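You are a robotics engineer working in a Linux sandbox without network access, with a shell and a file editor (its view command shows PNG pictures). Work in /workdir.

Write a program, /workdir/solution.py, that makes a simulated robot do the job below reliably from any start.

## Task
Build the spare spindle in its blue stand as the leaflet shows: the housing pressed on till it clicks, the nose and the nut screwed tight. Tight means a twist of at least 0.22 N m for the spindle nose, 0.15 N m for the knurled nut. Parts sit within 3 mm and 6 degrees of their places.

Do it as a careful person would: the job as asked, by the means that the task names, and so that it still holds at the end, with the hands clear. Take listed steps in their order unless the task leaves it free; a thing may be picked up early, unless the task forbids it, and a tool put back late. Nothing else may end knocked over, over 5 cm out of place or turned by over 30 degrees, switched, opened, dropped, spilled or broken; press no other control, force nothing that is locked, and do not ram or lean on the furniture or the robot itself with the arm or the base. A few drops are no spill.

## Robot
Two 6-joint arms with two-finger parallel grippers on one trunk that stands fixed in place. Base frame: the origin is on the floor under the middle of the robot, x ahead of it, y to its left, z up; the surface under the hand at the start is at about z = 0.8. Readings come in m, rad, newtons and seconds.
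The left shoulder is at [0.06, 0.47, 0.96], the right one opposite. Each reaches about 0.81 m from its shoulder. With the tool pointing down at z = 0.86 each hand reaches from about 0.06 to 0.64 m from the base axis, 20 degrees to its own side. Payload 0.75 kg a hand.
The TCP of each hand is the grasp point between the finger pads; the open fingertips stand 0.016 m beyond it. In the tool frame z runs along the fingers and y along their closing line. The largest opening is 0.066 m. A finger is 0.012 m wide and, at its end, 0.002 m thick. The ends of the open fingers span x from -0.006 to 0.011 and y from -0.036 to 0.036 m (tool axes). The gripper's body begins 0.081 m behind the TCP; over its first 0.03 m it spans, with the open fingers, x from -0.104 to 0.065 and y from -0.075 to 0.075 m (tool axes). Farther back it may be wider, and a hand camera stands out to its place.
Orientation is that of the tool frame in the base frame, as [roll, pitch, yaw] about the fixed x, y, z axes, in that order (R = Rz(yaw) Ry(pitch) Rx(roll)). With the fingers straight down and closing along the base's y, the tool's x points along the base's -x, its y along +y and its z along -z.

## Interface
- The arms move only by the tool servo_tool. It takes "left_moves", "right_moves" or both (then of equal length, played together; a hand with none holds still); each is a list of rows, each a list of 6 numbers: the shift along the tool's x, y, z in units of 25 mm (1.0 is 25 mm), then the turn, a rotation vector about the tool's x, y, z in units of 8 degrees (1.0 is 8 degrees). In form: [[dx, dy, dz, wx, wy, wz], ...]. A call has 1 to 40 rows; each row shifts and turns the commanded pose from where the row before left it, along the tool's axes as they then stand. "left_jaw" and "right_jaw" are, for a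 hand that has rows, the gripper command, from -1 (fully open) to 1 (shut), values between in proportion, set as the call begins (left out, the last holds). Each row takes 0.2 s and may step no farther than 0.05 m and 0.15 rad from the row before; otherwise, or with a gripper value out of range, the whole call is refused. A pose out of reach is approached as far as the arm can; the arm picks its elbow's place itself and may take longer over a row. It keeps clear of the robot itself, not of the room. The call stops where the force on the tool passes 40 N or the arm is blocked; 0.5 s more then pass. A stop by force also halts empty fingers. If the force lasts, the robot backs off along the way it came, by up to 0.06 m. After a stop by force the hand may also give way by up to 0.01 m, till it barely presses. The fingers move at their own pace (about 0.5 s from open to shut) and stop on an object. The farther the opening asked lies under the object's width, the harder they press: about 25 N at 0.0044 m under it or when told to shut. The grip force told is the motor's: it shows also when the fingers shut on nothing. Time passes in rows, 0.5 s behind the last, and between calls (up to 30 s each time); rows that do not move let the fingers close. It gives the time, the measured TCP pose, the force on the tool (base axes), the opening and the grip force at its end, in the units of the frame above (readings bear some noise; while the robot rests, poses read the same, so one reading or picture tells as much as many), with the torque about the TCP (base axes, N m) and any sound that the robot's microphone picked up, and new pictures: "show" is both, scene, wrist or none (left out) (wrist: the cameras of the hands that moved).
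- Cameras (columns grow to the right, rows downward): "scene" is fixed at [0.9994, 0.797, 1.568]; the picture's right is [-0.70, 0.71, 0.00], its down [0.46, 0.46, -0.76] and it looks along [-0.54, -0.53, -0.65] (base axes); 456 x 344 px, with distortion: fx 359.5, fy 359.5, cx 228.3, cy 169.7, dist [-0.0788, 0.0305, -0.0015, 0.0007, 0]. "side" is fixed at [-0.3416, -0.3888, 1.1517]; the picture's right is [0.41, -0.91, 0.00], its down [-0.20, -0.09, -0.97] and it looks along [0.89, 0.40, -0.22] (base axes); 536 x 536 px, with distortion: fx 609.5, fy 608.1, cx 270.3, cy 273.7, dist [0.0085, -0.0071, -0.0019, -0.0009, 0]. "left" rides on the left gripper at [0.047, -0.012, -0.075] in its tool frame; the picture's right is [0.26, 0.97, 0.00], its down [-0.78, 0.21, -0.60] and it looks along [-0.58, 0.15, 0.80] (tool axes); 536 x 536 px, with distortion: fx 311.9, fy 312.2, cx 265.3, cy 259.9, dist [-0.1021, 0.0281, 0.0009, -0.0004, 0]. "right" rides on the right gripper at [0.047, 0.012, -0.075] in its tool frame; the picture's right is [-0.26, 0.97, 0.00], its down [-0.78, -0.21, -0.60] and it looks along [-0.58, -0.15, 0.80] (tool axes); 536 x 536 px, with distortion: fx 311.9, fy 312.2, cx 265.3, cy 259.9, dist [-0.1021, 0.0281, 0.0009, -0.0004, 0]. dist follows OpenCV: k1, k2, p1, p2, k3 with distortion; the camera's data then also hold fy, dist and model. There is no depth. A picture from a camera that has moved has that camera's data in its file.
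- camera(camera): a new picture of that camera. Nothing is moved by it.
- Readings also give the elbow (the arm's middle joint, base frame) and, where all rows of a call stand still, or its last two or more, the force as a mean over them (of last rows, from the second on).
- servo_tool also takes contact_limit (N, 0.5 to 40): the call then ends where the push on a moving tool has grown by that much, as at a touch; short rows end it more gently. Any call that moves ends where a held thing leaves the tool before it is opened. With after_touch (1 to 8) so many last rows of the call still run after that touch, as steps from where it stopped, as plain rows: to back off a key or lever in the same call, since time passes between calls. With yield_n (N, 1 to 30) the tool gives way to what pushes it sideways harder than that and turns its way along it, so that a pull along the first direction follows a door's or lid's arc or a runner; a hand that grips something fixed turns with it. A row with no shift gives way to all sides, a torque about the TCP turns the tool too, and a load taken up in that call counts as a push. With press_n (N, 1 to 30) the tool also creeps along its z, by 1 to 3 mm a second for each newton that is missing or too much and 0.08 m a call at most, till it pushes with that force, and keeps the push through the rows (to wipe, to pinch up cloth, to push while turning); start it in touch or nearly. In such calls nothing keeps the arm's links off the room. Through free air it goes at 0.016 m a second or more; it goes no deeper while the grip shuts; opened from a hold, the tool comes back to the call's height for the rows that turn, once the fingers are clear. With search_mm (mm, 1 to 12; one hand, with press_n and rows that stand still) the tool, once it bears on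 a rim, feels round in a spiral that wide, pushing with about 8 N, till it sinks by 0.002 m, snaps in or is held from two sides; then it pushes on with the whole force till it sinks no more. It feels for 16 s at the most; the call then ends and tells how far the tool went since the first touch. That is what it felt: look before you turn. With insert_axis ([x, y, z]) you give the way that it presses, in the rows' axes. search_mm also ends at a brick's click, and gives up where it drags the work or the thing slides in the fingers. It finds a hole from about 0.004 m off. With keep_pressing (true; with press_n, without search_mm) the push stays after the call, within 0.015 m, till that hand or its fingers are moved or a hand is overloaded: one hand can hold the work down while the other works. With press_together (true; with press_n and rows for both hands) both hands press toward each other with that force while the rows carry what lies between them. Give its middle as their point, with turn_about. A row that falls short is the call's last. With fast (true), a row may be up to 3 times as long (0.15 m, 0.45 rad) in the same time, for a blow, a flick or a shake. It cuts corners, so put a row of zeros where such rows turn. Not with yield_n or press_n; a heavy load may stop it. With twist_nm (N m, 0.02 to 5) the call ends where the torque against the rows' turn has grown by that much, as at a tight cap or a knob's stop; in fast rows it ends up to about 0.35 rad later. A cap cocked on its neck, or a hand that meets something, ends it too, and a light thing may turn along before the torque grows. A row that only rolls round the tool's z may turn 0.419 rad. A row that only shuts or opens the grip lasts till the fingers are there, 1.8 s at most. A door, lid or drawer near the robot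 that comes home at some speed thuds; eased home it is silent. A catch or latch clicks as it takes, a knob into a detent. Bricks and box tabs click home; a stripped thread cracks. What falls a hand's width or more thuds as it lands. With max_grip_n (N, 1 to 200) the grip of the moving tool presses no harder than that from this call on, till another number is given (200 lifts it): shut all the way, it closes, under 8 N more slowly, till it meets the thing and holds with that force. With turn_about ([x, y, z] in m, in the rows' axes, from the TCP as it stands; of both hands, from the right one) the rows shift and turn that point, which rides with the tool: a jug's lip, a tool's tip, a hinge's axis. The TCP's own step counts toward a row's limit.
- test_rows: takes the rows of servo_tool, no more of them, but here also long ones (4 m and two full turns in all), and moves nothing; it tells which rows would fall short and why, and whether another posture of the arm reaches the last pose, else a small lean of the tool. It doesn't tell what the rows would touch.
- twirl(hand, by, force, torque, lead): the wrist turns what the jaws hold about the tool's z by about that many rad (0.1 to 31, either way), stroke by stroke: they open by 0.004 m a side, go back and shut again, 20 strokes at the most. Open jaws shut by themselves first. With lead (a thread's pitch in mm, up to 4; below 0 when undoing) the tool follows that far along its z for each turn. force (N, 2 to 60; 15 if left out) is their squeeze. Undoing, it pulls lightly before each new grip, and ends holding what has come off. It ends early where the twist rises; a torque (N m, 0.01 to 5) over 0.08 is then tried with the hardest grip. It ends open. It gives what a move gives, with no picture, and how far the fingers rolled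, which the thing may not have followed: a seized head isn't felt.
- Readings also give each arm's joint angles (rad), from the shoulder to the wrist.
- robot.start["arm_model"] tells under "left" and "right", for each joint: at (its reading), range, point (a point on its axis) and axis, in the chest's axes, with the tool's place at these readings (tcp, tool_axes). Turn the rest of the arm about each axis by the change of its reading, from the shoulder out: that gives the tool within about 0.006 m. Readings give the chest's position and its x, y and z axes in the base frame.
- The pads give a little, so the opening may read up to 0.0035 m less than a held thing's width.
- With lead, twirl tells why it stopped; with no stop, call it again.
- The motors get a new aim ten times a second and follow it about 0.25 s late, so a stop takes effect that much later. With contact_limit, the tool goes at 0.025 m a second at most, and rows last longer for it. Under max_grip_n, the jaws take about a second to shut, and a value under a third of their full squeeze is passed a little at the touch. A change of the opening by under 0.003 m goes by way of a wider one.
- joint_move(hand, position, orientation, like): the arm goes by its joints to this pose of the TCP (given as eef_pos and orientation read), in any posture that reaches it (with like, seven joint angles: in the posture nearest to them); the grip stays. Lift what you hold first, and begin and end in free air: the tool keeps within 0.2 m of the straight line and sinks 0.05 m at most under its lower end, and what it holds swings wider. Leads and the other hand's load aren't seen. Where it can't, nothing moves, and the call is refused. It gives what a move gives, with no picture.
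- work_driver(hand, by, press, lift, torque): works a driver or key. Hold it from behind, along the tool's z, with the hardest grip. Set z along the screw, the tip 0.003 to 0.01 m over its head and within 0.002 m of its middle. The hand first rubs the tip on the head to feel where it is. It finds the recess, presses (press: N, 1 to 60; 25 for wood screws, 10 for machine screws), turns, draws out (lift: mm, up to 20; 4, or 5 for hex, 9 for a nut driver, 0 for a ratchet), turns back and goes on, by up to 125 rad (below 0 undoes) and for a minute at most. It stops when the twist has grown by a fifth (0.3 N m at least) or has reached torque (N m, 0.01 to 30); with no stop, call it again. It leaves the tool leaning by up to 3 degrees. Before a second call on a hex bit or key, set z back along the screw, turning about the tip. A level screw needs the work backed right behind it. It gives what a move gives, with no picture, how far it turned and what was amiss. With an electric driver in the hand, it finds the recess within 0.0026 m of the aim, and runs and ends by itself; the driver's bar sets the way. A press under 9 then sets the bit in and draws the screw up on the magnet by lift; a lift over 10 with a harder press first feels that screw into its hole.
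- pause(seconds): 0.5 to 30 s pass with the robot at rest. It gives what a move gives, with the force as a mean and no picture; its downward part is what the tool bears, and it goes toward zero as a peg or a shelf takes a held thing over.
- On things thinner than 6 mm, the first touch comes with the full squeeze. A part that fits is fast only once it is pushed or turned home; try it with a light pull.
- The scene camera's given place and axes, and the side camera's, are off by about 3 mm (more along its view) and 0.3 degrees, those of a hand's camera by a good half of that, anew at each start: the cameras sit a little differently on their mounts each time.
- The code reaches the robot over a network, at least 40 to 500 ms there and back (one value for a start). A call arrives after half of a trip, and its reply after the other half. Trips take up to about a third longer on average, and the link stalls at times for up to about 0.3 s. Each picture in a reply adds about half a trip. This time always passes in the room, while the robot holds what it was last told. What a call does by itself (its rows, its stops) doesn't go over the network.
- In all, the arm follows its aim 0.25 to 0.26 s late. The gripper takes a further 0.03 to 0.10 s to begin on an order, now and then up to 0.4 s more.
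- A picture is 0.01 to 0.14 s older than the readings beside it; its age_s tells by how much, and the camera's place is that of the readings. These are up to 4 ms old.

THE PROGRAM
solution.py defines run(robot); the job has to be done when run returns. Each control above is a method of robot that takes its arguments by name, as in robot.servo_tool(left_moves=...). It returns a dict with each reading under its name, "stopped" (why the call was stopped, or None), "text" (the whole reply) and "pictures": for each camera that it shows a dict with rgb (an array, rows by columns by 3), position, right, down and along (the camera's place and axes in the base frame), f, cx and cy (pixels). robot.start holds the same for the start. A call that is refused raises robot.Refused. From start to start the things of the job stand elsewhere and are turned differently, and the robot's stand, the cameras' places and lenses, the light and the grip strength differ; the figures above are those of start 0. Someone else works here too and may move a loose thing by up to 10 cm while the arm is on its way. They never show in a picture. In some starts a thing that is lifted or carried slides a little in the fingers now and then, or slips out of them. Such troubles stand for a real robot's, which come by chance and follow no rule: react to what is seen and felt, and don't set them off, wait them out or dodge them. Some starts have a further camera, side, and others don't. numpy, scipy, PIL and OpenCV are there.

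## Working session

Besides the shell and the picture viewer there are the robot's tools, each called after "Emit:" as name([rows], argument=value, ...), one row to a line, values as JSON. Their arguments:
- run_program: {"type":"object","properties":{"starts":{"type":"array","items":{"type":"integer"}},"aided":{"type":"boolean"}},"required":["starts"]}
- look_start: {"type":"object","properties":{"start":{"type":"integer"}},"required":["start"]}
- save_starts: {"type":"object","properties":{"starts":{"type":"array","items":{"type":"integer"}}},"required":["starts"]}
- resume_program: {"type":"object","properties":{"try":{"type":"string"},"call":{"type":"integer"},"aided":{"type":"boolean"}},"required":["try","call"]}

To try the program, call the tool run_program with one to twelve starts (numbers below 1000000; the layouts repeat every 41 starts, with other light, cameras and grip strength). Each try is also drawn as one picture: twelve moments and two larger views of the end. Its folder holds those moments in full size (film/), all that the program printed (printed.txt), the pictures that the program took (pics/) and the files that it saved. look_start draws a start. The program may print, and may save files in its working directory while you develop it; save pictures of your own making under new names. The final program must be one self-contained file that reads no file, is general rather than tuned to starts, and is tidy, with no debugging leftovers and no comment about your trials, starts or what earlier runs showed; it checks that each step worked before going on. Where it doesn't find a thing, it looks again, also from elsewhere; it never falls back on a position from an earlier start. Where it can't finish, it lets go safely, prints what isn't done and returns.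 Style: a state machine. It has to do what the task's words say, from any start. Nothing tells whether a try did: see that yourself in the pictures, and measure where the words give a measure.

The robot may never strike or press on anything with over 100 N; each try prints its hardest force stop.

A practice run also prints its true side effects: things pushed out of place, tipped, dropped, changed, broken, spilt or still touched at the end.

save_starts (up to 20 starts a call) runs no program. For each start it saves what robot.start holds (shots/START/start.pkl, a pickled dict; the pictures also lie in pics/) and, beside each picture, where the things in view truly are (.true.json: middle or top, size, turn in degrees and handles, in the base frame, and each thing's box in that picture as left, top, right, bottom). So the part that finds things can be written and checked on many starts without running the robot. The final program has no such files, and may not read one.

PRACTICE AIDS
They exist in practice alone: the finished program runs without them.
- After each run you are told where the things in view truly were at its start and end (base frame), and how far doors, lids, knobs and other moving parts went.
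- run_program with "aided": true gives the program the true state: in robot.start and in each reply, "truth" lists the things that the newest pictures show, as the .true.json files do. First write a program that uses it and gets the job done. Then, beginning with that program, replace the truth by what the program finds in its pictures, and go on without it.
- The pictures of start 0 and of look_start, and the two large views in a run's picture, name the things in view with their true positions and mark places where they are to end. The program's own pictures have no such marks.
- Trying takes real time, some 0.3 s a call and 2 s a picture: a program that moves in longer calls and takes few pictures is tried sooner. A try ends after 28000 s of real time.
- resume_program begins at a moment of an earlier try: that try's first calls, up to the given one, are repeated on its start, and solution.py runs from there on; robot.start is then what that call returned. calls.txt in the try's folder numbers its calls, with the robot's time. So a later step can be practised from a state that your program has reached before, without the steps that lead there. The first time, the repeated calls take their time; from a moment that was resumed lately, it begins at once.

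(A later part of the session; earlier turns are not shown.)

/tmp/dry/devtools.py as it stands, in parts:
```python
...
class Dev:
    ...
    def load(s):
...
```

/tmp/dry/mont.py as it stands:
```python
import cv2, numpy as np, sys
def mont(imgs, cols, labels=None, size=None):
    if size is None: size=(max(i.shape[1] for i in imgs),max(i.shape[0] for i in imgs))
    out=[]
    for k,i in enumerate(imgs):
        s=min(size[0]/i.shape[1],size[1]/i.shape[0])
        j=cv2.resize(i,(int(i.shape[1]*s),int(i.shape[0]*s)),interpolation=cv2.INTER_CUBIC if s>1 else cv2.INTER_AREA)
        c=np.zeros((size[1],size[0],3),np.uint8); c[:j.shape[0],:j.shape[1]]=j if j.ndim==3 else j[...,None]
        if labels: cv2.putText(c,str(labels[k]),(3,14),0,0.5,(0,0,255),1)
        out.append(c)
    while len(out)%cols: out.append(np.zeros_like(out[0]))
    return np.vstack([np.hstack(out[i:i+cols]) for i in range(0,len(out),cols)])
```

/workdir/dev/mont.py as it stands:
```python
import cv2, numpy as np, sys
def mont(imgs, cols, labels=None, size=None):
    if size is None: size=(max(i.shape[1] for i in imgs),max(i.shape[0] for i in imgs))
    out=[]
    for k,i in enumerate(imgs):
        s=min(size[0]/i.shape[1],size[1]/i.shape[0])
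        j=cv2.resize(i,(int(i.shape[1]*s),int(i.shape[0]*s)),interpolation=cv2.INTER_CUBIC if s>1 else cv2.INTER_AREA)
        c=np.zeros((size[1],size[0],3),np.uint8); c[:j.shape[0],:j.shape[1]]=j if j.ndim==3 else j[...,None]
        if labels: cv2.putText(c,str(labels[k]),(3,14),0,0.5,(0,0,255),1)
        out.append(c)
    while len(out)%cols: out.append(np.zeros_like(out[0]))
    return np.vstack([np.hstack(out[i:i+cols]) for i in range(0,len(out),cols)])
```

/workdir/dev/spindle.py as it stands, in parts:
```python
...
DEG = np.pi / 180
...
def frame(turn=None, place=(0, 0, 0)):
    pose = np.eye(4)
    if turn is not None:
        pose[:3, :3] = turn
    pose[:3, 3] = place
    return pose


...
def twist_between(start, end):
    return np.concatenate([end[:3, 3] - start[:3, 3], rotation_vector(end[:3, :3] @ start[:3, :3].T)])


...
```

```bash
cd /workdir; cut -c1-190 runs/042_start85/notes.txt | sed 's/  */ /g' | awk '/== PLAN dust/{f=1} !f' | tail -22; cut -c1-190 runs/042_start85/notes.txt | sed 's/  */ /g' | awk '/== PLAN dust/{f=1} /== SCREW knur/{f=0} f' | grep -v "step\|glide"
```

```text
[370] turn left open 54.4 pinch [ -0.1 -0.1 123.2] F [ 6.6 -7.7 1.7] -42 0.065 0.03 0.0508 [ 1.5 8.2 80.5] True
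[371] turn left open 54.4 pinch [ -0.2 0.3 122.9] F [-7.3 2.6 0.6] -65 -0.018 -0.013 0.0508 [ 1.5 8.2 80.5] True
[372] turn left open 54.4 pinch [ 0.2 -0.1 122.8] F [-7. 0.9 0.6] -87 0.034 0.06 0.0508 [ 1.5 8.3 80.5] True
[374] regrip left open 54.6 pinch [ 1.1 -0.3 123.1] F [-3.1 3.8 0.5] True
[375] turn left open 54.6 pinch [ 0.5 -0.2 122.9] F [ 8. -9. 1.4] -20 -0.046 0.112 0.0508 [ 1.4 8.3 80.5] True
[376] turn left open 54.6 pinch [ 0.3 -0.1 122.7] F [ 3.8 -5.9 -1.3] -42 -0.089 0.037 0.0508 [ 1.5 8.2 80.5] True
[377] turn left open 54.6 pinch [ -0. -0.3 122.4] F [-9.1 4.9 0.7] -65 -0.087 -0.032 0.0508 [ 1.5 8.2 80.5] True
[378] turn left open 54.6 pinch [ -0.1 -0.1 122.8] F [-7.3 3.2 1.4] -87 0.048 -0.005 0.0508 [ 1.4 8.3 80.5] True
[380] regrip left open 54.5 pinch [ 1.1 -0.3 123.2] F [-8.1 9.5 -0.1] True
[381] turn left open 54.5 pinch [ 0.6 -0.1 123. ] F [ 8.9 -9.3 1.2] -20 -0.055 0.037 0.0508 [ 1.5 8.2 80.6] True
[382] turn left open 54.5 pinch [ 0.1 -0. 122.7] F [ 4.1 -6.3 -1.2] -42 -0.005 0.04 0.0508 [ 1.5 8.3 80.6] True
[383] turn left open 54.5 pinch [ -0.2 -0.2 122.5] F [-7. 2.7 0.3] -65 0.015 -0.067 0.0508 [ 1.3 8.3 80.6] True
[384] turn left open 55.0 pinch [ 0.1 0.8 122.7] F [-7.9 2.3 1.7] -87 0.234 0.17 0.0508 [ 1.4 8.3 80.5] True
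[386] regrip left open 54.8 pinch [ 1.3 -0.3 124. ] F [ 0.4 -1. 3.5] True
[387] turn left open 54.8 pinch [ -0.9 -0.1 123.5] F [ 5.9 -8.9 1.7] -5 0.17 0.156 0.0508 [ 1.6 8.2 80.5] True
[388] turn left open 53.8 pinch [ -1.6 -0.1 123.2] F [ 3.8 -7. 2.1] -12 0.207 0.218 0.0508 [ 2.1 7.9 80.4] True
[389] turn left open 53.8 pinch [ -1.8 0.4 123.2] F [ 3.6 -7.9 1.9] -20 0.349 0.338 0.0508 [ 2.1 7.9 80.4] True
[390] turn left open 54.7 pinch [ -2.3 0.7 123.4] F [ 2.5 -3.9 2. ] -27 0.408 0.291 0.0508 [ 2.4 7.8 80.5] True
[396] PRINT The spindle nose took a twist of 0.34 N m.
[396] == CHECK spindle nose t=850 real=421 cpu=20
[397] #5 find_on_spindle<check [ 0.6 -0.1 109.2] tilt [-0.1 0.1] stand:106/0.69 nose:283/0.78 stand:291/0.77 nose:196/0.78 l:0.69,0.6mm r:0.75,0.6mm
[397] PRINT The spindle nose is in place.
[397] == PLAN dust ring t=851 real=425 cpu=21
[397] plan dust ring 2.6 right 50 42
[397] == GRIP dust ring t=851 real=426 cpu=22
[401] #6 take<grip [ -69.7 -226.6 0. ] tilt [ 0.1 -0. ] stand:42/0.58 ring:209/0.83 r:0.76,1.0mm
[404] #7 take<grip [ -69.8 -226.5 -0. ] tilt [ 0.2 -0.1] stand:4/0.66 ring:223/0.83 r:0.77,0.3mm
[407] gripped right open 26.7 pinch [ -68.6 -225.3 5.9] F [-2.1 -1.9 0.6]
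[407] == LIFT dust ring t=883 real=453 cpu=27
[409] #8 lift [ -68.9 -225.4 47.2] tilt [ 0.1 -0.6] inhand [-0.2 -0.1 -0.2] lean 50 stand:60/0.48 ring:170/0.79 r:0.69,0.6mm
[409] == ALIGN dust ring t=886 real=457 cpu=27
[413] #9 align [ 2.3 -8. 207.5] tilt [ 0.4 -0.1] inhand [-0.3 -0.2 0.1] lean 50 guide [ 0.6 0.1 28.5] [-0.1 0. ] ring:170/0.84 rotor:108/0.76 stand:24/0.68 ring:72/0.78 rotor:77/0.78 r
[419] == INSERT dust ring t=910 real=483 cpu=30
[420] lower [-0.7 0.3] 181.9 [0.5 0.3] [3.2 4. 1.8] True
[421] lower [0.2 0.6] 180.2 [0.4 0. ] [4.2 4.5 2.3] True
[422] lower [ 0.3 -0.1] 169.4 [0.1 0.3] [4.1 3.8 1.4] True
[423] lower [-0.1 -0.5] 156.9 [0. 0.3] [3.8 5.1 2.4] True
[424] lower [-0.7 -0.7] 147.7 [-0.2 0.1] [5.1 6.4 1.3] True
[425] #11 insert [ -0.2 -0.6 147.6] tilt [-0.3 -0.3] inhand [-0.3 -0.1 -0.1] lean 50 stand:12/0.80 ring:117/0.81 stand:21/0.65 ring:41/0.83 r:0.69,0.1mm l:0.64,0.2mm
[425] == RELEASE dust ring t=915 real=496 cpu=30
[428] == CHECK dust ring t=924 real=505 cpu=31
[429] #12 find_on_spindle<check [ 0.4 0.4 145. ] tilt [0.1 0.2] stand:13/0.80 ring:79/0.82 stand:21/0.67 ring:71/0.81 r:0.69,0.3mm l:0.70,0.2mm
[429] PRINT The dust ring is in place.
[429] == PLAN brass collet t=925 real=508 cpu=31
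[429] == INSPECT brass collet t=925 real=508 cpu=31
[432] #13 sight<look_around<inspect stand:137/0.84 r:0.80,1.0mm
[434] #14 sight<look_around<inspect stand:26/0.85 r:0.72,0.6mm
[434] holder brass collet 0.5
[434] spotted brass collet 1.72 [ -94.8 -124. 9.3] [0. 0. 1.]
[434] == PLAN brass collet t=941 real=521 cpu=34
[434] plan brass collet 0.1 left 42 26
[434] == GRIP brass collet t=941 real=522 cpu=34
[438] #15 take<grip [ -95.1 -123.6 0.2] tilt [0. 0.] collet:128/0.82 l:0.80,0.7mm
[441] #16 take<grip [ -94.9 -123.5 -0. ] tilt [ 0. -0.] collet:142/0.79 l:0.77,0.6mm
[444] gripped left open 10.1 pinch [ -91.6 -125.4 20.4] F [-4.2 6.1 0.2]
[444] == LIFT brass collet t=966 real=540 cpu=36
[446] #17 lift [ -92. -123.1 48.4] tilt [-2. -1.] inhand [6.2 0.1 1.7] lean 43 collet:111/0.73 l:0.77,0.4mm
[446] == ALIGN brass collet t=970 real=545 cpu=36
[450] #18 align [ -9.7 -1.9 204.3] tilt [-0.3 -0.1] inhand [ 6.3 -0. 1.4] lean 42 guide [ 0.4 0.4 28.6] [-0.1 0.1] collet:110/0.70 rotor:92/0.75 stand:6/0.78 collet:70/0.66 rotor:69/0.7
[456] == INSERT brass collet t=989 real=570 cpu=38
[457] lower [-0.9 -1.2] 183.1 [-0. 0.5] [ 1.6 -0.8 1.5] True
[458] lower [0.3 0.3] 178.4 [0. 0.4] [ 1.7 -2.3 1.3] True
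[459] lower [-0.1 -0. ] 178.0 [-0.1 0.2] [ 2. -1.1 1.6] True
[460] lower [-0.6 0.3] 176.1 [-0. 0.1] [ 1.2 -1.1 2.2] True
[461] lower [-0.1 -0.4] 174.7 [-0. 0.1] [ 0.8 -0.1 2.1] True
[462] lower [ 1.3 -1.8] 174.6 [-0.5 0.5] [ 1.7 -1.6 7.7] False
[463] lower [ 1.8 -2.4] 174.6 [-0.7 0.7] [ 2.5 -2.1 8.8] False
[465] #20 insert [ 1.8 -1.6 174.8] tilt [ 0.6 -0.2] inhand [6.5 0. 1.1] lean 44 collet:83/0.68 stand:1/0.72 collet:43/0.72 l:0.67,0.2mm r:0.70,0.1mm
[465] == RELEASE brass collet t=997 real=591 cpu=39
[468] == CHECK brass collet t=1005 real=599 cpu=39
[469] #21 find_on_spindle<check [ 0.4 0.6 174.9] tilt [-0.2 -0.2] collet:68/0.76 stand:1/0.78 collet:59/0.74 l:0.68,0.2mm r:0.70,0.1mm
[469] == CLICK brass collet t=1006 real=602 cpu=40
[473] #22 look_at_spindle<take<click [ 0.3 -0. 45. ] tilt [0. 0.] guide [ 0.6 -0.4 117. ] [0. 0.] stand:263/0.14 housing:303/0.77 r:0.65,1.7mm
[475] #23 look_at_spindle<take<click [ 0.3 -0. 45. ] tilt [0. 0.] guide [ 0.6 -0.4 117. ] [0. 0.] stand:246/0.14 housing:345/0.74 r:0.66,0.3mm
[476] hold right open 65.8 pinch [ 0.2 3.7 77.9] F [-6.7 -6.4 2.2]
[477] hold right open 65.8 pinch [ 1.2 8.1 78.1] F [-7.4 -4.9 1.6]
[479] hold right open 50.9 pinch [-0.1 8.9 78.5] F [-0.5 0.7 1.5]
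[482] == CHECK brass collet t=1041 real=635 cpu=43
[486] #24 find_on_spindle<check [ 1. 0.6 174.9] tilt [-0.1 -0.2] stand:63/0.73 collet:57/0.73 stand:45/0.76 collet:54/0.75 l:0.70,0.3mm r:0.70,0.7mm
[486] PRINT The brass collet is in place.
[486] == PLAN long trimming burr t=1057 real=648 cpu=45
[486] plan long trimming burr 3.03 right 58 21
[486] == GRIP long trimming burr t=1057 real=657 cpu=54
[490] #25 take<grip [ 90. -219.4 -0.1] tilt [ 0.1 -0.1] burr:119/0.77 r:0.60,0.2mm
[493] #26 take<grip [ 89.9 -219.4 -0.4] tilt [ 0.1 -0.1] burr:127/0.76 r:0.65,1.1mm
[496] gripped right open 6.1 pinch [ 90.6 -219.5 40.7] F [-3.1 -1.6 3.9]
[496] == LIFT long trimming burr t=1090 real=682 cpu=56
[498] #27 lift [ 92.2 -220.6 63.8] tilt [-1.2 0.8] inhand [ 0.2 -0. 0.2] lean 56 burr:127/0.79 r:0.60,0.6mm
[498] == ALIGN long trimming burr t=1094 real=687 cpu=56
[502] #28 align [ 2.3 -8.7 216.2] tilt [0.6 2. ] inhand [-0.2 0. 1.5] lean 58 guide [ 0.9 0.5 174.9] [-0. 0.] burr:125/0.74 collet:68/0.81 stand:21/0.67 burr:96/0.75 collet:55/0.71 
[508] == INSERT long trimming burr t=1116 real=713 cpu=58
[509] lower [-0.4 1.3] 192.2 [ 0.2 -0.3] [4.1 4.1 3.5] True
[510] lower [ 0.7 -0.6] 187.6 [ 0.1 -0. ] [4.1 4.1 1.4] True
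[511] lower [-0.9 -0.2] 177.6 [0. 0.2] [3. 3.9 1.6] True
[512] lower [-0.8 0.1] 175.4 [-0.1 -0. ] [2.9 3.4 1.9] True
[513] lower [-0.5 0.3] 175.0 [-0.2 -0.1] [4. 2.9 2.1] True
[514] lower [0.1 0.5] 174.1 [-0.3 -0.3] [3.7 4.8 3.7] True
[516] #30 insert [ 1. 1.5 174.4] tilt [-0.6 -0.6] inhand [-0.2 0. 1.7] lean 58 burr:75/0.71 stand:19/0.64 burr:55/0.78 r:0.66,0.2mm l:0.70,0.2mm
[516] == RELEASE long trimming burr t=1123 real=734 cpu=59
[519] == CHECK long trimming burr t=1131 real=743 cpu=59
[520] #31 find_on_spindle<check [ 1. 0.7 174.3] tilt [-0.7 0. ] burr:75/0.71 stand:19/0.68 burr:67/0.79 r:0.66,0.3mm l:0.70,0.1mm
[520] PRINT The long trimming burr is in place.
[520] == PLAN knurled nut t=1132 real=746 cpu=59
[520] plan knurled nut 4.41 right 28 39
[520] == GRIP knurled nut t=1132 real=747 cpu=61
[524] #32 take<grip [ -20.8 -307.1 -10. ] tilt [-0.6 0. ] nut:206/0.72 r:0.74,0.3mm
[527] #33 take<grip [ -20.9 -307.1 -10.2] tilt [-1. 0.1] nut:225/0.70 r:0.71,0.4mm
[530] gripped right open 24.0 pinch [ -21.7 -305.9 -0. ] F [ 0.9 -0.2 6. ]
[530] == LIFT knurled nut t=1159 real=767 cpu=63
[532] #34 lift [ -20.4 -307.8 33.4] tilt [-1.5 0.7] inhand [-1.4 -0.3 0.5] lean 27 nut:160/0.73 r:0.73,0.1mm
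[532] == ALIGN knurled nut t=1163 real=772 cpu=63
[532] == SET_DOWN knurled nut t=1163 real=772 cpu=63
[535] #35 put_down<set_down [ -46.1 -129.3 18.4] tilt [-0.1 -0.1] inhand [-1.4 -0.3 0.5] lean 27 stand:42/0.84 nut:161/0.71 r:0.76,0.3mm
[542] == PLAN knurled nut t=1180 real=790 cpu=64
[542] == INSPECT knurled nut t=1180 real=790 cpu=64
[544] #36 sight<look_around<inspect stand:57/0.82 r:0.79,0.7mm
[546] #37 sight<look_around<inspect stand:114/0.83 r:0.74,0.7mm
[546] holder knurled nut 0.5
[546] spotted knurled nut 1.93 [ -47.8 -129.4 11.2] [-0. -0. 1.]
[546] == PLAN knurled nut t=1188 real=800 cpu=66
[546] plan knurled nut 0.13 left 42 39
[546] == GRIP knurled nut t=1188 real=800 cpu=67
[550] #38 take<grip [ -47.2 -129.1 -0.3] tilt [-0.7 0.4] nut:217/0.72 l:0.77,0.8mm
[553] #39 take<grip [ -47. -129.4 -0.4] tilt [-0.8 0.5] nut:229/0.71 l:0.74,0.2mm
[556] gripped left open 23.9 pinch [ -45.2 -128.3 10.5] F [-0.7 1.1 5.8]
[556] == LIFT knurled nut t=1215 real=822 cpu=68
[558] #40 lift [ -42.9 -130.6 46.6] tilt [-1.1 0.8] inhand [-0.2 0.4 0.8] lean 43 nut:168/0.77 l:0.78,0.2mm
[558] == ALIGN knurled nut t=1219 real=829 cpu=69
[562] #41 align [-11.9 0.5 250.3] tilt [ 0.1 -0.1] inhand [-0. 0.3 0.4] lean 43 guide [ 0.6 0.5 28.3] [0.1 0.1] nut:169/0.70 rotor:48/0.79 nut:75/0.68 rotor:49/0.79 l:0.69,1.0mm r:0.70
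[568] == INSERT knurled nut t=1241 real=855 cpu=72
[569] lower [-0.7 0.2] 223.5 [ 0.8 -0.6] [ 3.7 -3.5 1.8] True
[570] lower [-0.2 0.3] 222.0 [ 0.7 -0.6] [ 6. -4.2 1.7] True
[571] lower [ 0.1 -0.8] 221.2 [ 0.4 -0.6] [ 6. -5.2 1.7] True
[572] lower [-0.1 -0.7] 218.1 [ 0.5 -0.7] [ 4.9 -5.3 1. ] True
[573] lower [-1. 0.] 204.2 [ 0.5 -0.7] [ 5.7 -6. 1.3] True
[574] lower [-0.7 0.7] 192.8 [ 0.1 -0.3] [ 5.7 -5.5 0.9] True
[575] lower [-0.6 0.5] 186.9 [-0.2 0.4] [ 6.5 -5.6 2.6] True
[576] lower [-0.1 1.7] 184.6 [-0.6 1. ] [ 3.4 -2.9 1.6] True
[577] lower [-0.6 1.8] 180.5 [-0.6 1.1] [ 4.2 -4.1 1.6] True
[578] lower [-0.2 -0. ] 178.5 [-1. 0.7] [-5.4 5.4 -1.9] True
[579] lower [ 0.2 -0.5] 178.4 [-1.3 0.8] [ 4.7 -4.7 7.2] True
[580] lower [ 0.2 -0.4] 178.4 [-1.4 1.1] [ 3.6 -4. 9. ] True
[582] #43 insert [ 1.1 1.3 177.9] tilt [-1.6 0.8] inhand [-0.1 0.3 0.4] lean 42 nut:151/0.69 nut:60/0.76 l:0.68,0.5mm r:0.71,0.2mm
[582] == RELEASE knurled nut t=1254 real=885 cpu=73
[585] == CHECK knurled nut t=1262 real=894 cpu=73
[586] #44 find_on_spindle<check [ 1.4 0.3 177.9] tilt [-1.3 0.2] stand:13/0.67 nut:133/0.72 nut:108/0.72 l:0.69,0.4mm r:0.70,0.1mm
```

View /workdir/runs/042_start85/film.png

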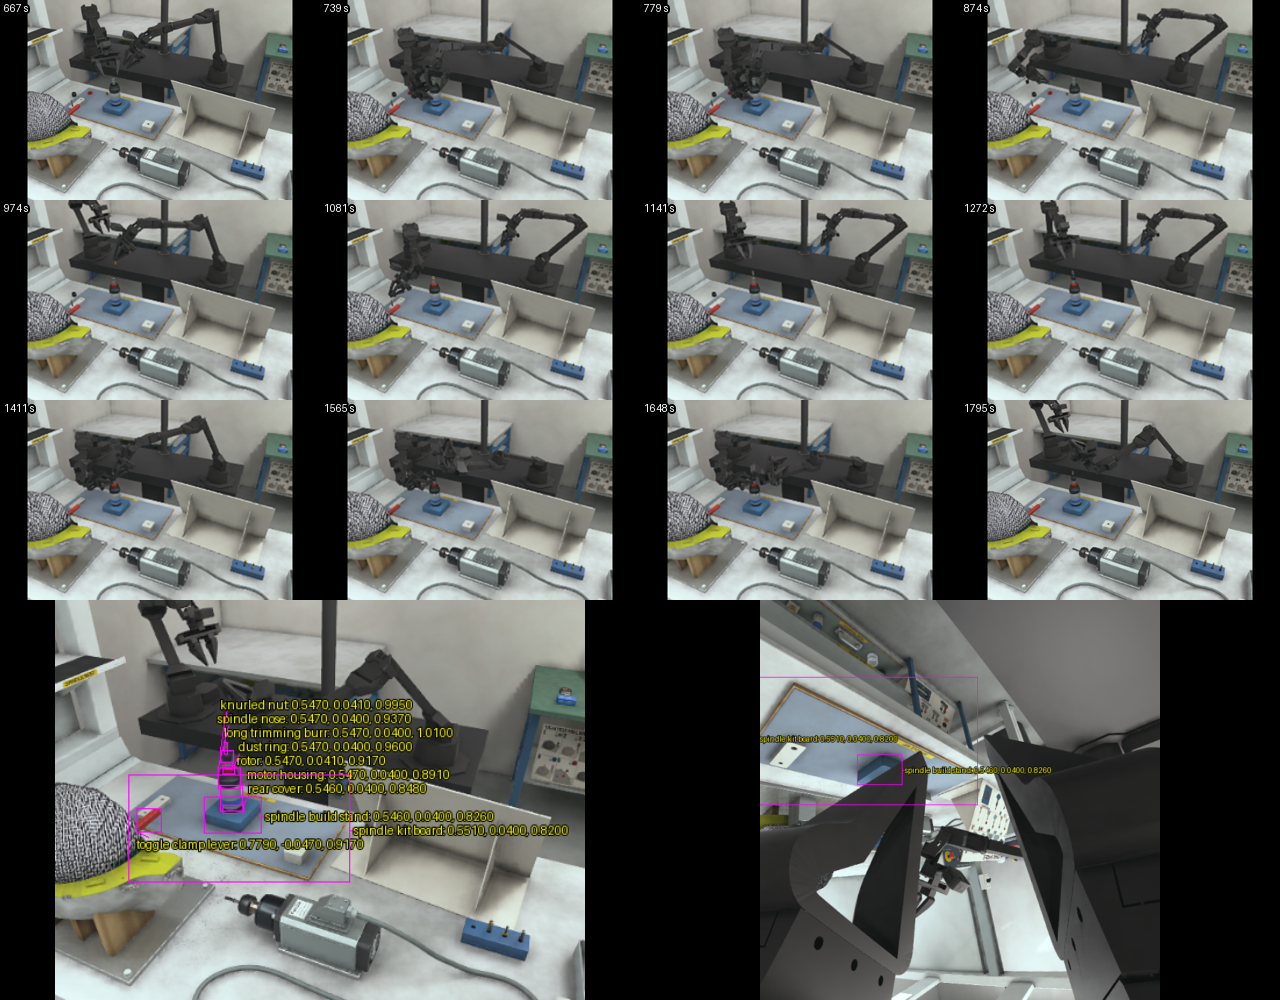

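```bash
cd /workdir; cut -c1-190 runs/042_start85/notes.txt | sed 's/  */ /g' | awk '/== SCREW knur/{f=1} f' > /tmp/n.txt; wc -l /tmp/n.txt; head -14 /tmp/n.txt; sed -n 15,400p /tmp/n.txt | sed 's/turn left open //; s/pinch//' | awk 'NR>55' | head -120
```

```text
174 /tmp/n.txt
[586] == SCREW knurled nut t=1263 real=896 cpu=73
[586] screwing left 46.0 10.090199464086291 -87.4098005359137 [-0.02 0.98 0.17]
[590] #45 look_at_spindle<take<screw housing:23/0.32 r:0.61,1.9mm
[592] #46 look_at_spindle<take<screw housing:11/0.56 r:0.63,0.1mm
[593] hold right open 48.8 pinch [ 1.3 -2.1 165. ] F [-7.3 -5.7 1.3]
[594] hold right open 48.8 pinch [ 1.1 0.6 165.2] F [-8. -4.6 1.4]
[596] hold right open 19.1 pinch [ 0.8 1.9 163.8] F [2.7 1.8 3.9]
[597] hold right open 19.2 pinch [ 0.9 2.1 163.6] F [-7.8 -5.4 3. ]
[599] hold right open 14.1 pinch [ 0.8 2.3 164. ] F [-4.5 -3.5 0.6]
[601] #47 look_at_spindle<reach<screw l:0.66,1.5mm
[603] #48 look_at_spindle<reach<screw l:0.63,0.4mm
[604] there left open 40.9 pinch [ 1.2 -0.4 187.5] F [-4.8 4.2 -0.9]
[606] regrip left open 23.5 pinch [ 1.1 -2.3 186.6] F [-5.4 6.3 -0.8] True
[607] turn left open 23.4 pinch [ -0.6 -0.2 186.4] F [ 3.4 -5. 2.9] -12 -0.083 0.002 0.0142 [ 1.2 1.9 164. ] True
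[672] 23.6  [ 1.3 -0.2 187.9] F [ 5.3 -7.1 2.1] -12 -0.081 -0.013 0.0142 [ 1. 2.3 164.4] True
[673] 23.8  [ 1. 0.1 187.9] F [ 4.3 -5.7 2.8] -35 0.036 -0.032 0.0142 [ 1. 2.4 164.2] True
[674] 23.8  [ 0.8 0.1 187.6] F [-6.8 3.9 2.7] -57 -0.028 -0.077 0.0142 [ 1. 2.3 164.3] True
[675] 23.3  [ 0.9 0.3 187.6] F [-5.2 1.2 2.7] -80 0.049 -0.001 0.0142 [ 1. 2.3 164.2] True
[676] 23.3  [ 0.8 0.7 187.7] F [-6.5 0.8 2.9] -87 0.091 -0.022 0.0142 [ 0.8 2.4 164.3] True
[678] regrip left open 23.9  [ 1.6 -0. 187. ] F [0.3 0.1 2. ] True
[679] 23.9  [ 1.2 0.3 186.8] F [ 5.4 -6.6 2.2] -12 -0.081 -0.018 0.0142 [ 0.8 2.5 164.3] True
[680] 23.9  [ 1.2 -0.1 186.8] F [ 4.2 -5.7 1.7] -35 -0.054 -0.029 0.0142 [ 0.8 2.4 164.4] True
[681] 23.9  [ 0.8 -0.2 186.4] F [-6.7 2.4 1.5] -57 -0.004 -0.044 0.0142 [ 0.9 2.3 164.3] True
[682] 23.9  [ 1.1 0. 186.5] F [-6.6 1.8 2.5] -80 0.141 -0.025 0.0142 [ 1.1 2.2 164.2] True
[683] 23.9  [ 1. 0.1 186.7] F [-7.3 0.5 2.2] -87 -0.023 -0.018 0.0142 [ 0.9 2.3 164.4] True
[685] regrip left open 24.2  [ 2.1 0. 188.2] F [-4.5 7.9 0.6] True
[686] 24.2  [ 2.1 -0.1 188. ] F [ 6.1 -7.4 2.1] -12 -0.072 0.004 0.0142 [ 0.8 2.4 164.4] True
[687] 24.2  [ 1.7 -0.2 187.8] F [ 4.5 -6.1 2.4] -35 -0.009 -0.029 0.0142 [ 1. 2.3 164.3] True
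[688] 24.2  [ 1.7 -1.4 187.7] F [-7.7 5.1 1.9] -57 0.001 0.008 0.0142 [ 1.5 1.9 164.6] True
[689] 24.2  [ 1.2 -0.6 187.6] F [-6.1 1.7 1.4] -80 -0.035 -0.039 0.0142 [ 1. 2.3 164.6] True
[690] 24.2  [ 1. -0.2 187.6] F [-7.1 0.2 2.4] -87 -0.01 -0.014 0.0142 [ 0.8 2.4 164.4] True
[692] regrip left open 23.5  [ 1.4 -0.2 188.2] F [-3.7 7.3 0.3] True
[693] 23.5  [ 1.3 0.1 187.8] F [ 6.3 -7.4 2.4] -12 -0.048 0.053 0.0141 [ 0.7 2.5 164.5] True
[694] 23.5  [ 1.3 0. 187.5] F [ 3.2 -5.7 3.1] -35 0.004 -0.042 0.0141 [ 0.9 2.3 164.3] True
[695] 23.5  [ 1.2 -0.2 187.4] F [-6.9 4.5 1.7] -57 0.009 -0.044 0.0141 [ 0.9 2.2 164.3] True
[696] 23.5  [ 0.8 0.3 187.7] F [-5.8 1.6 2.3] -80 0.021 -0.009 0.0141 [ 0.6 2.5 164.5] True
[697] 23.5  [ 0.7 0.2 187.6] F [-7.5 0.9 1.7] -87 -0.025 -0.02 0.0141 [ 0.7 2.5 164.5] True
[699] regrip left open 23.7  [ 0.8 -0.1 187.9] F [-2.3 2.1 -0.1] True
[700] 23.5  [ 0.7 0.4 187.9] F [ 5.6 -6.9 2.2] -12 0.014 0.015 0.0141 [ 0.7 2.5 164.5] True
[701] 23.5  [ 1.1 0.2 187.5] F [ 3.4 -5.6 3.8] -35 0.007 0.015 0.0141 [ 1.1 2. 164.5] True
[702] 23.4  [ 1.2 0.1 187.4] F [-6.8 3.8 1.6] -57 -0.011 -0.064 0.0141 [ 1.2 2. 164.4] True
[703] 23.4  [ 0.9 0.6 187.7] F [-5.6 1. 2.1] -80 -0.041 -0.004 0.0141 [ 0.9 2.2 164.5] True
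[704] 23.4  [ 0.9 0.7 187.7] F [-6.2 1. 1.5] -87 -0.082 0.01 0.014 [ 0.8 2.4 164.5] True
[706] regrip left open 23.7  [ 2.4 0.5 188.9] F [-4.4 7.7 -0.1] True
[707] 23.7  [ 2. 0.4 188.8] F [11.2 -7.8 0.3] -12 0.074 -0.703 0.014 [ 0.5 2.6 164.5] True
[708] 23.7  [ 2. -0.3 188.8] F [ 4. -5.6 3. ] -35 -0.002 0.025 0.0142 [ 0.8 2.3 164.5] True
[709] 23.7  [ 1.7 -0.9 188.6] F [-7.3 2.5 2.6] -57 0.128 0.046 0.0142 [ 1.1 2.1 164.4] True
[710] 23.7  [ 1.2 -0.3 188.5] F [-6.5 1.5 3.2] -80 0.251 0.148 0.0143 [ 1.1 2.2 164.4] True
[711] 23.7  [ 1.1 -0. 188.6] F [-5.5 1. 5.4] -87 0.284 0.127 0.0142 [ 1. 2.3 164.4] True
[713] regrip left open 24.2  [ 1.8 0.5 187.9] F [ 2.1 -2.9 4.4] True
[714] 24.2  [ 0.7 0.7 187.8] F [ 7.8 -8.3 5.5] 3 -0.048 0.093 0.0141 [ 0.8 2.4 164.6] True
[715] 23.0  [ -0.7 1.1 187.6] F [ 5.7 -6.2 5.4] -5 -0.03 0.12 0.0141 [ 0.7 2.5 164.6] True
[716] 23.3  [ -0.9 1.3 187.1] F [ 6.6 -5.9 5.8] -12 0.011 0.184 0.0143 [ 0.4 2.7 164.6] True
[717] 23.2  [ -1.1 1.3 187.3] F [ 3.8 -5.6 7.6] -20 0.081 0.108 0.0143 [ 0.3 2.8 164.6] True
[718] 23.2  [ -1.5 1.8 187.4] F [ 6.3 -5.1 7.6] -27 0.068 0.168 0.0142 [ 0.3 2.9 164.6] True
[719] 23.2  [ -1.4 1.8 187.1] F [ 4.9 -6. 8.9] -35 0.107 0.106 0.0143 [ 0.1 2.9 164.6] True
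[720] 23.3  [ -1.7 2.5 187. ] F [ 4.9 -5.7 9.1] -42 0.086 0.123 0.0142 [ 0.1 3.1 164.6] True
[721] 23.3  [ -1.9 3. 186.4] F [-2.9 1.3 14.1] -50 0.196 0.064 0.0142 [ -0.2 3.2 164.5] False
[723] regrip left open 23.1  [ -1.6 3.2 186.7] F [ 0.8 -1.2 0.1] False
[724] PRINT SCREW: the left arm was stopped: stopped in row 5 (left hand): the held thing left the tool; the commanded pose is now the measured one
[724] == RECOVER knurled nut t=1483 real=1693 cpu=86
[730] == CHECK knurled nut t=1495 real=1720 cpu=87
[733] #49 find_on_spindle<check [ -0.2 0.2 174.7] tilt [-0.8 -0.3] stand:42/0.78 nut:33/0.78 stand:48/0.75 nut:109/0.73 l:0.71,1.4mm r:0.70,1.1mm
[733] == SCREW knurled nut t=1507 real=1730 cpu=88
[733] screwing left 46.0 9.9944095610057 -87.5055904389943 [-0.02 0.98 0.17]
[737] #50 look_at_spindle<take<screw housing:24/0.22 r:0.59,0.8mm
[739] #51 look_at_spindle<take<screw housing:10/0.40 r:0.59,0.5mm
[740] hold right open 48.0  [ 0.3 -2.4 164. ] F [-7.7 -5.9 1.9]
[741] hold right open 48.0  [ 1. 1.6 165.5] F [-7.8 -5.2 2.1]
[743] hold right open 18.3  [ 0.5 1.7 163.3] F [1.7 2.4 2.8]
[744] hold right open 18.3  [ 0.7 2.2 162.2] F [-8.5 -5.8 2.7]
[746] hold right open 14.2  [ 0.7 2.2 162.7] F [-3.6 -2.9 0.7]
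[748] #52 look_at_spindle<reach<screw l:0.36,0.9mm
[751] #53 look_at_spindle<reach<screw l:0.65,0.9mm
[753] there left open 40.7  [ 82. 46.6 152.9] F [-1.3 0.3 -0.3]
[755] regrip left open 0.0  [ 92.5 195.9 428.7] F [-7.4 4.3 -3.3] False
[756] PRINT SCREW: a hand lost its grip while the knurled nut was turned
[756] == RECOVER knurled nut t=1560 real=1844 cpu=93
[762] == CHECK knurled nut t=1569 real=1860 cpu=93
[763] PRINT CHECK: the left arm was stopped: stopped in row 5 (left hand): the arm was blocked; the commanded pose is now the measured one
[763] == RECOVER knurled nut t=1571 real=1863 cpu=94
[766] == CHECK knurled nut t=1575 real=1866 cpu=94
[771] #54 find_on_spindle<check [ 1. 0.5 174.5] tilt [-0.5 -0.5] stand:52/0.77 nut:97/0.67 l:0.00,0.0mm r:0.71,0.9mm
[771] == SCREW knurled nut t=1591 real=1877 cpu=96
[771] screwing left 46.0 10.086096585503665 -87.41390341449633 [-0.02 0.98 0.17]
[777] #55 look_at_spindle<take<screw housing:31/0.18 r:0.57,1.7mm
[779] #56 look_at_spindle<take<screw housing:10/0.34 r:0.59,0.3mm
[780] hold right open 48.2  [ 1.5 -2. 165.4] F [-8. -4.2 1.7]
[781] hold right open 48.2  [ 0.3 1.6 164.7] F [-7.6 -5.4 1.3]
[783] hold right open 18.0  [ 0.4 1.8 164.4] F [-5.3 -4.2 1.7]
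[784] hold right open 18.1  [ 0.2 1.4 163.6] F [-0.7 0.3 2.4]
[786] hold right open 14.4  [ 0.3 1.4 164.2] F [1.9 1.2 0.6]
[789] #57 look_at_spindle<reach<screw l:0.00,0.0mm
[794] #58 look_at_spindle<reach<screw l:0.00,0.0mm
[799] there left open 41.0  [-42.4 174. 272.5] F [-5.2 5. 0.2]
[801] regrip left open 0.0  [-34.4 170.2 283. ] F [-0.2 0.1 1.7] False
[802] PRINT SCREW: a hand lost its grip while the knurled nut was turned
[802] == RECOVER knurled nut t=1651 real=1999 cpu=101
[808] == CHECK knurled nut t=1663 real=2023 cpu=102
[813] #59 find_on_spindle<check [ 1.3 0.6 178.3] tilt [0.4 0.3] stand:26/0.77 nut:33/0.63 l:0.00,0.0mm r:0.62,0.7mm
[813] == SCREW knurled nut t=1683 real=2039 cpu=105
[813] screwing left 46.0 10.100070150947426 -87.39992984905257 [-0.02 0.98 0.17]
[818] #60 look_at_spindle<take<screw housing:35/0.30 r:0.57,1.2mm
[820] #61 look_at_spindle<take<screw housing:11/0.31 r:0.60,0.2mm
[821] hold right open 48.4  [ 1.3 -2.8 165.5] F [-7.9 -5.1 2.4]
[822] hold right open 48.4  [ 0.5 1.3 165.7] F [-7.3 -5.6 2.2]
[824] hold right open 18.1  [ 0.3 1.9 163.5] F [4. 2.8 3.4]
[825] hold right open 18.1  [ 0.3 2.2 163.5] F [-7.3 -6. 4.2]
[827] hold right open 14.0  [ 0.6 2.2 164.4] F [ 1.2 0.8 -0.9]
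[831] #62 look_at_spindle<reach<screw l:0.00,0.0mm
[837] #63 look_at_spindle<reach<screw l:0.00,0.0mm
[843] there left open 40.9  [116.6 -22.9 300.5] F [ 0.9 -0.7 -0.5]
[845] regrip left open 0.1  [116.4 -16.3 305.2] F [ 5. -4.5 -0.7] False
[846] PRINT SCREW: a hand lost its grip while the knurled nut was turned
[846] == RECOVER knurled nut t=1757 real=2192 cpu=116
[852] == CHECK knurled nut t=1768 real=2220 cpu=116
[857] #64 find_on_spindle<check [ 1.1 0.7 179.2] tilt [ 0.6 -0.4] stand:18/0.76 nut:105/0.49 l:0.00,0.0mm r:0.64,0.6mm
[857] == SCREW knurled nut t=1784 real=2235 cpu=118
[857] == GIVE_UP knurled nut t=1784 real=2235 cpu=118
```

```bash
cd /workdir/dev; python - <<'E'
from devtools import *
L=load('/workdir/runs/042_start85/log.pkl',False)
for n in list(range(719,730))+list(range(746,757)):
    e=L[n-297]; r,kw=e['r'],e['kw']
    print(n,round(r['time_s'],1),'l%d'%len(kw.get('left_moves',[])),'j%.2f'%kw.get('left_jaw',9),[k for k in kw if 'moves' not in k and 'jaw' not in k],np.round(np.array(r['left_eef_pos'])*1e3-(545,40,810)),np.round(r['left_joint angles'],2)[[0,1,3,4,5,6]],r['left_gripper_width'],r['left_force'],(r['stopped'] or '')[:60])
print(L[724-297]['r']['text'][:700])
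print(np.round(L[724-297]['kw']['left_moves'],2))
print(np.round(L[722-297]['kw']['left_moves'],2))
E
```

```text
719 1477.0 l1 j1.00 [] [ -9.   5. 205.] [ 0.76  0.51  1.18 -0.15  0.66  0.27] 0.0232 [4.9, -6.0, 8.9] 
720 1477.8 l1 j1.00 [] [ -8.   7. 205.] [0.72 0.5  1.2  0.04 0.64 0.  ] 0.0233 [4.9, -5.7, 9.1] 
721 1478.8 l2 j1.00 [] [ -7.   9. 205.] [ 0.68  0.51  1.2   0.23  0.65 -0.29] 0.0233 [-2.9, 1.3, 14.1] 
722 1480.4 l6 j-0.25 ['fast'] [ -6.   9. 205.] [ 0.68  0.51  1.19  0.24  0.66 -0.3 ] 0.0411 [2.8, -2.6, 1.7] 
723 1481.6 l2 j1.00 ['max_grip_n'] [ -6.   9. 205.] [ 0.68  0.51  1.19  0.24  0.66 -0.3 ] 0.0231 [0.8, -1.2, 0.1] 
724 1483.4 l10 j1.00 [] [-19.  36. 180.] [ 0.66  0.38  1.66  1.53  0.13 -1.23] 0.0 [-1.9, 1.6, -0.2] stopped in row 5 (left hand): the held thing left the tool; 
725 1484.2 l1 j1.00 [] [-19.  35. 182.] [ 0.66  0.38  1.66  1.45  0.13 -1.17] 0.0 [-1.7, 1.7, 0.2] 
726 1485.6 l3 j0.58 ['max_grip_n'] [-20.  34. 182.] [ 0.66  0.38  1.65  1.41  0.14 -1.13] 0.014 [-1.6, 0.4, 0.7] 
727 1489.3 l15 j0.58 [] [-49.  67. 194.] [ 0.67  0.23  1.82  1.17  0.06 -0.88] 0.014 [3.7, -1.8, -1.2] 
728 1490.2 l0 j9.00 [] [-49.  67. 194.] [ 0.67  0.23  1.82  1.17  0.06 -0.88] 0.014 [3.9, -3.7, -1.8] 
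729 1491.5 l0 j9.00 ['max_grip_n'] [-49.  67. 194.] [ 0.67  0.23  1.82  1.17  0.06 -0.88] 0.014 [4.0, -3.2, -2.3] 
746 1532.9 l0 j9.00 [] [-52.  72. 202.] [ 0.68  0.2   1.84  0.95  0.03 -0.66] 0.014 [1.0, -1.2, -1.1] 
747 1539.1 l26 j-0.25 [] [ 62.  18. 146.] [ 0.61  0.66  1.31 -2.13 -0.13  2.11] 0.0382 [2.2, 20.1, -1.5] 
748 1539.9 l1 j-0.25 ['show'] [ 62.  18. 146.] [ 0.61  0.66  1.31 -2.13 -0.13  2.11] 0.0383 [1.0, 19.5, -1.5] 
749 1547.1 l40 j-0.25 [] [ 60.  33. 150.] [ 0.63  0.62  1.35 -3.05 -0.11  3.05] 0.0407 [5.2, -3.9, -1.2] 
750 1548.1 l20 j-0.25 [] [ 62.  36. 154.] [ 0.62  0.61  1.35 -3.08 -0.11  3.07] 0.0407 [4.1, -3.6, -1.6] 
751 1548.9 l1 j-0.25 ['show'] [ 62.  36. 154.] [ 0.62  0.61  1.35 -3.08 -0.11  3.07] 0.0407 [4.2, -2.5, -0.9] 
752 1550.7 l40 j-0.25 [] [ 56.  47. 149.] [ 0.61  0.58  1.43 -2.68 -0.05  2.64] 0.0407 [5.9, -2.9, -2.3] 
753 1551.9 l11 j-0.25 [] [ 67.  54. 160.] [ 0.6   0.58  1.42 -2.59 -0.01  2.59] 0.0407 [-1.3, 0.3, -0.3] 
754 1557.4 l12 j-0.25 ['fast'] [ 86. 193. 418.] [ 0.58  1.29  0.01 -2.48  1.28  3.06] 0.0407 [-5.4, 4.4, -3.1] 
755 1558.6 l2 j1.00 ['max_grip_n'] [ 86. 194. 417.] [ 0.58  1.29  0.01 -2.48  1.29  3.05] 0.0 [-7.4, 4.3, -3.3] 
756 1559.5 l12 j1.00 [] [ 87. 193. 414.] [ 0.58  1.29  0.02 -2.48  1.29  3.05] 0.0 [-6.7, 3.7, -3.6] 
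time_s: 1483.4
left_eef_pos: [0.5264, 0.0755, 0.9902]
left_orientation: [-2.525, 0.983, 3.042]
left_force: [-1.9, 1.6, -0.2]
left_torque: [0.04, -0.04, 0.11]
left_gripper_width: 0.0
left_grip_force: 18.1
left_joint angles: [0.661, 0.38, 0.0, 1.66, 1.531, 0.127, -1.229]
left_elbow: [0.1911, 0.3664, 1.2172]
right_eef_pos: [0.5325, 0.0412, 0.96]
right_orientation: [0.209, 1.455, 1.831]
right_force: [1.2, 1.0, 0.9]
right_torque: [0.11, 0.0, 0.01]
right_gripper_width: 0.0142
right_grip_force: 33.3
right_joint angles: [0.576, 1.098, 0.0, 0.833, 1.887, 1.129, -2.011]
right_elbow: [0.3066, -0.3115, 1.0456]
left joints allow a turn about the tool's z of: [1.92, -4.189]
chest position: [-0.0001, 0.000
[[-0.02  0.09 -0.42 -0.01 -0.64 -0.81]
 [-0.07  0.09 -0.42 -0.01 -0.64 -0.81]
 [-0.11  0.08 -0.41 -0.01 -0.64 -0.81]
 [-0.16  0.06 -0.4  -0.01 -0.64 -0.81]
 [-0.2   0.04 -0.38 -0.01 -0.64 -0.81]
 [-0.23  0.02 -0.36 -0.01 -0.64 -0.81]
 [-0.27 -0.01 -0.34 -0.01 -0.64 -0.81]
 [-0.29 -0.04 -0.31 -0.01 -0.64 -0.81]
 [-0.31 -0.08 -0.29 -0.01 -0.64 -0.81]
 [-0.33 -0.11 -0.26 -0.01 -0.64 -0.81]]
[[ 0.    0.    0.    0.    0.    0.  ]
 [ 0.    0.    0.    0.    0.    0.  ]
 [-1.31 -0.24 -0.88 -1.32 -0.73 -1.28]
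 [-0.09 -0.11  0.04 -1.34 -0.01 -1.33]
 [ 0.06 -0.07  0.   -1.33 -0.01 -1.31]
 [ 0.09 -0.   -0.   -1.34 -0.01 -1.31]]
```

```bash
cd /workdir/dev; python - <<'E'
from devtools import *
import collections,re,glob
L=load('/workdir/runs/042_start85/log.pkl',False)
def extra(t): return [l for l in t.split('\n') if not re.match(r'(time_s|left_|right_|chest|heard|(left|right) joints allow)',l)]
for n in [721,722,723,724,727,747,749,750,752]:
    print(n,extra(L[n-297]['r']['text']))
C=collections.Counter()
for f in glob.glob('/workdir/runs/04*/log.pkl'):
    for e in load(f,False):
        for l in extra(e['r'].get('text','')): C[re.sub(r'[-\d.]+','#',l)[:260]]+=1
for k,v in C.most_common(30): print(v,k)
E
```

```text
721 []
722 ["left hand out of reach, approached as far as the arm can: row 1 (row 1: the arm can't take that pose from this posture; short by 0.0 m and 0.087 rad)"]
723 []
724 ['stopped in row 5 (left hand): the held thing left the tool; the commanded pose is now the measured one']
727 []
747 []
749 ['left hand out of reach, approached as far as the arm can: row 29 (row 29: joint 4, 6 at its end (1 is at the shoulder); short by 0.003 m and 0.035 rad)']
750 ['left hand out of reach, approached as far as the arm can: row 2 (row 2: joint 4, 6 at its end (1 is at the shoulder); short by 0.005 m and 0.035 rad)']
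752 ["left hand out of reach, approached as far as the arm can: row 1 (row 1: the arm can't take that pose from this posture; short by 0.031 m and 0.087 rad)"]
98 stops so far: #
30 left hand out of reach, approached as far as the arm can: row # (row #: joint # at its end (# is at the shoulder); short by # m and # rad)
12 left hand out of reach, approached as far as the arm can: row # (row #: joint #, # at its end (# is at the shoulder); short by # m and # rad)
4 left hand out of reach, approached as far as the arm can: row # (row #: the arm can't take that pose from this posture; short by # m and # rad)
4 left hand out of reach, approached as far as the arm can: row # (row #: the arm would meet the other arm; short by # m and # rad)
3 left hand out of reach, approached as far as the arm can: row # (row #: the arm is stretched; short by # m and # rad)
3 the left wrist leant on something, up to # N
2 stopped in row # (left hand): the held thing left the tool; the commanded pose is now the measured one
2 stopped in row # (right hand): the held thing left the tool; the commanded pose is now the measured one
1 stopped in row # (left hand): the arm was blocked; the commanded pose is now the measured one
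```

```bash
cd /workdir/dev; python - <<'E'
from devtools import *
import collections,re,glob
from scipy.spatial.transform import Rotation as R
def pose(r,h): return frame(R.from_euler('xyz',r[h+'_orientation']).as_matrix(),r[h+'_eef_pos'])
for f in sorted(glob.glob('/workdir/runs/0[34]*/log.pkl')):
    L=load(f,False)
    k=[(e['n'],l) for e in L for l in e['r'].get('text','').split('\n') if 'out of reach' in l or 'leant' in l]
    if k: print(f.split('/')[3],len(k),[(n,l[l.find('('):][:70] if '(' in l else l) for n,l in k[:4]])
L=load('/workdir/runs/042_start85/log.pkl',False)
h='left'
for a,b,reset in((719,724,718),(745,757,745)):
  aim=pose(L[reset-297]['r'],h)
  for n in range(reset+1,b):
    e=L[n-297]
    for row in e['kw'].get(h+'_moves',[]):
        row=np.array(row); aim=aim@frame(R.from_rotvec(row[3:]*8*DEG).as_matrix(),row[:3]*.025)
    t=twist_between(pose(e['r'],h),aim); print(n,(t[:3]*1e3).round(),(t[3:]/DEG).round(),e['r']['time_s'],[l[50:130] for l in e['r']['text'].split('\n') if 'reach' in l or 'leant' in l])
E
```

```text
042_start85 56 [(425, "(row 1: the arm can't take that pose from this posture; short by 0.0 m"), (434, "(row 4: the arm can't take that pose from this posture; short by 0.003"), (437, "(row 1: the arm can't take that pose from this posture; short by 0.018"), (452, '(row 29: joint 4, 6 at its end (1 is at the shoulder); short by 0.003 ')]
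719 [-0.  1. -3.] [0. 0. 0.] 1477.0 []
720 [-0.  2. -6.] [ 1.  0. -0.] 1477.8 []
721 [  1.   2. -37.] [ 4.  3. -0.] 1478.8 []
722 [  0. -14.  -1.] [-1. -0. 60.] 1480.4 ["rm can: row 1 (row 1: the arm can't take that pose from this posture; short by 0"]
723 [  0. -14.  -1.] [-1. -0. 60.] 1481.6 []
746 [ 0.  0. -0.] [-0.  0. -0.] 1532.9 []
747 [-29. -41.  -2.] [-2.  2. -4.] 1539.1 []
748 [-29. -40.  -2.] [-2.  2. -3.] 1539.9 []
749 [ 1.  8. 61.] [-3. -4. 14.] 1547.1 ['rm can: row 29 (row 29: joint 4, 6 at its end (1 is at the shoulder); short by 0']
750 [ -2.  51. 126.] [-6. -4. 30.] 1548.1 ['rm can: row 2 (row 2: joint 4, 6 at its end (1 is at the shoulder); short by 0.0']
751 [ -2.  51. 126.] [-6. -4. 30.] 1548.9 []
752 [-471.  328.  -94.] [  8. -87. -17.] 1550.7 ["rm can: row 1 (row 1: the arm can't take that pose from this posture; short by 0"]
753 [-503.  333.  -43.] [ -0. -96.  -9.] 1551.9 ['rm can: row 3 (row 3: joint 4, 6 at its end (1 is at the shoulder); short by 0.0']
754 [-759.  329. -292.] [  70. -119.  -45.] 1557.4 ['rm can: row 12 (row 12: joint 2 at its end (1 is at the shoulder); short by 0.04']
755 [-758.  329. -290.] [  71. -118.  -46.] 1558.6 []
756 [-766.  251. -193.] [  35. -103.   23.] 1559.5 ['rm can: row 1 (row 1: joint 2 at its end (1 is at the shoulder); short by 0.027 ']
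```

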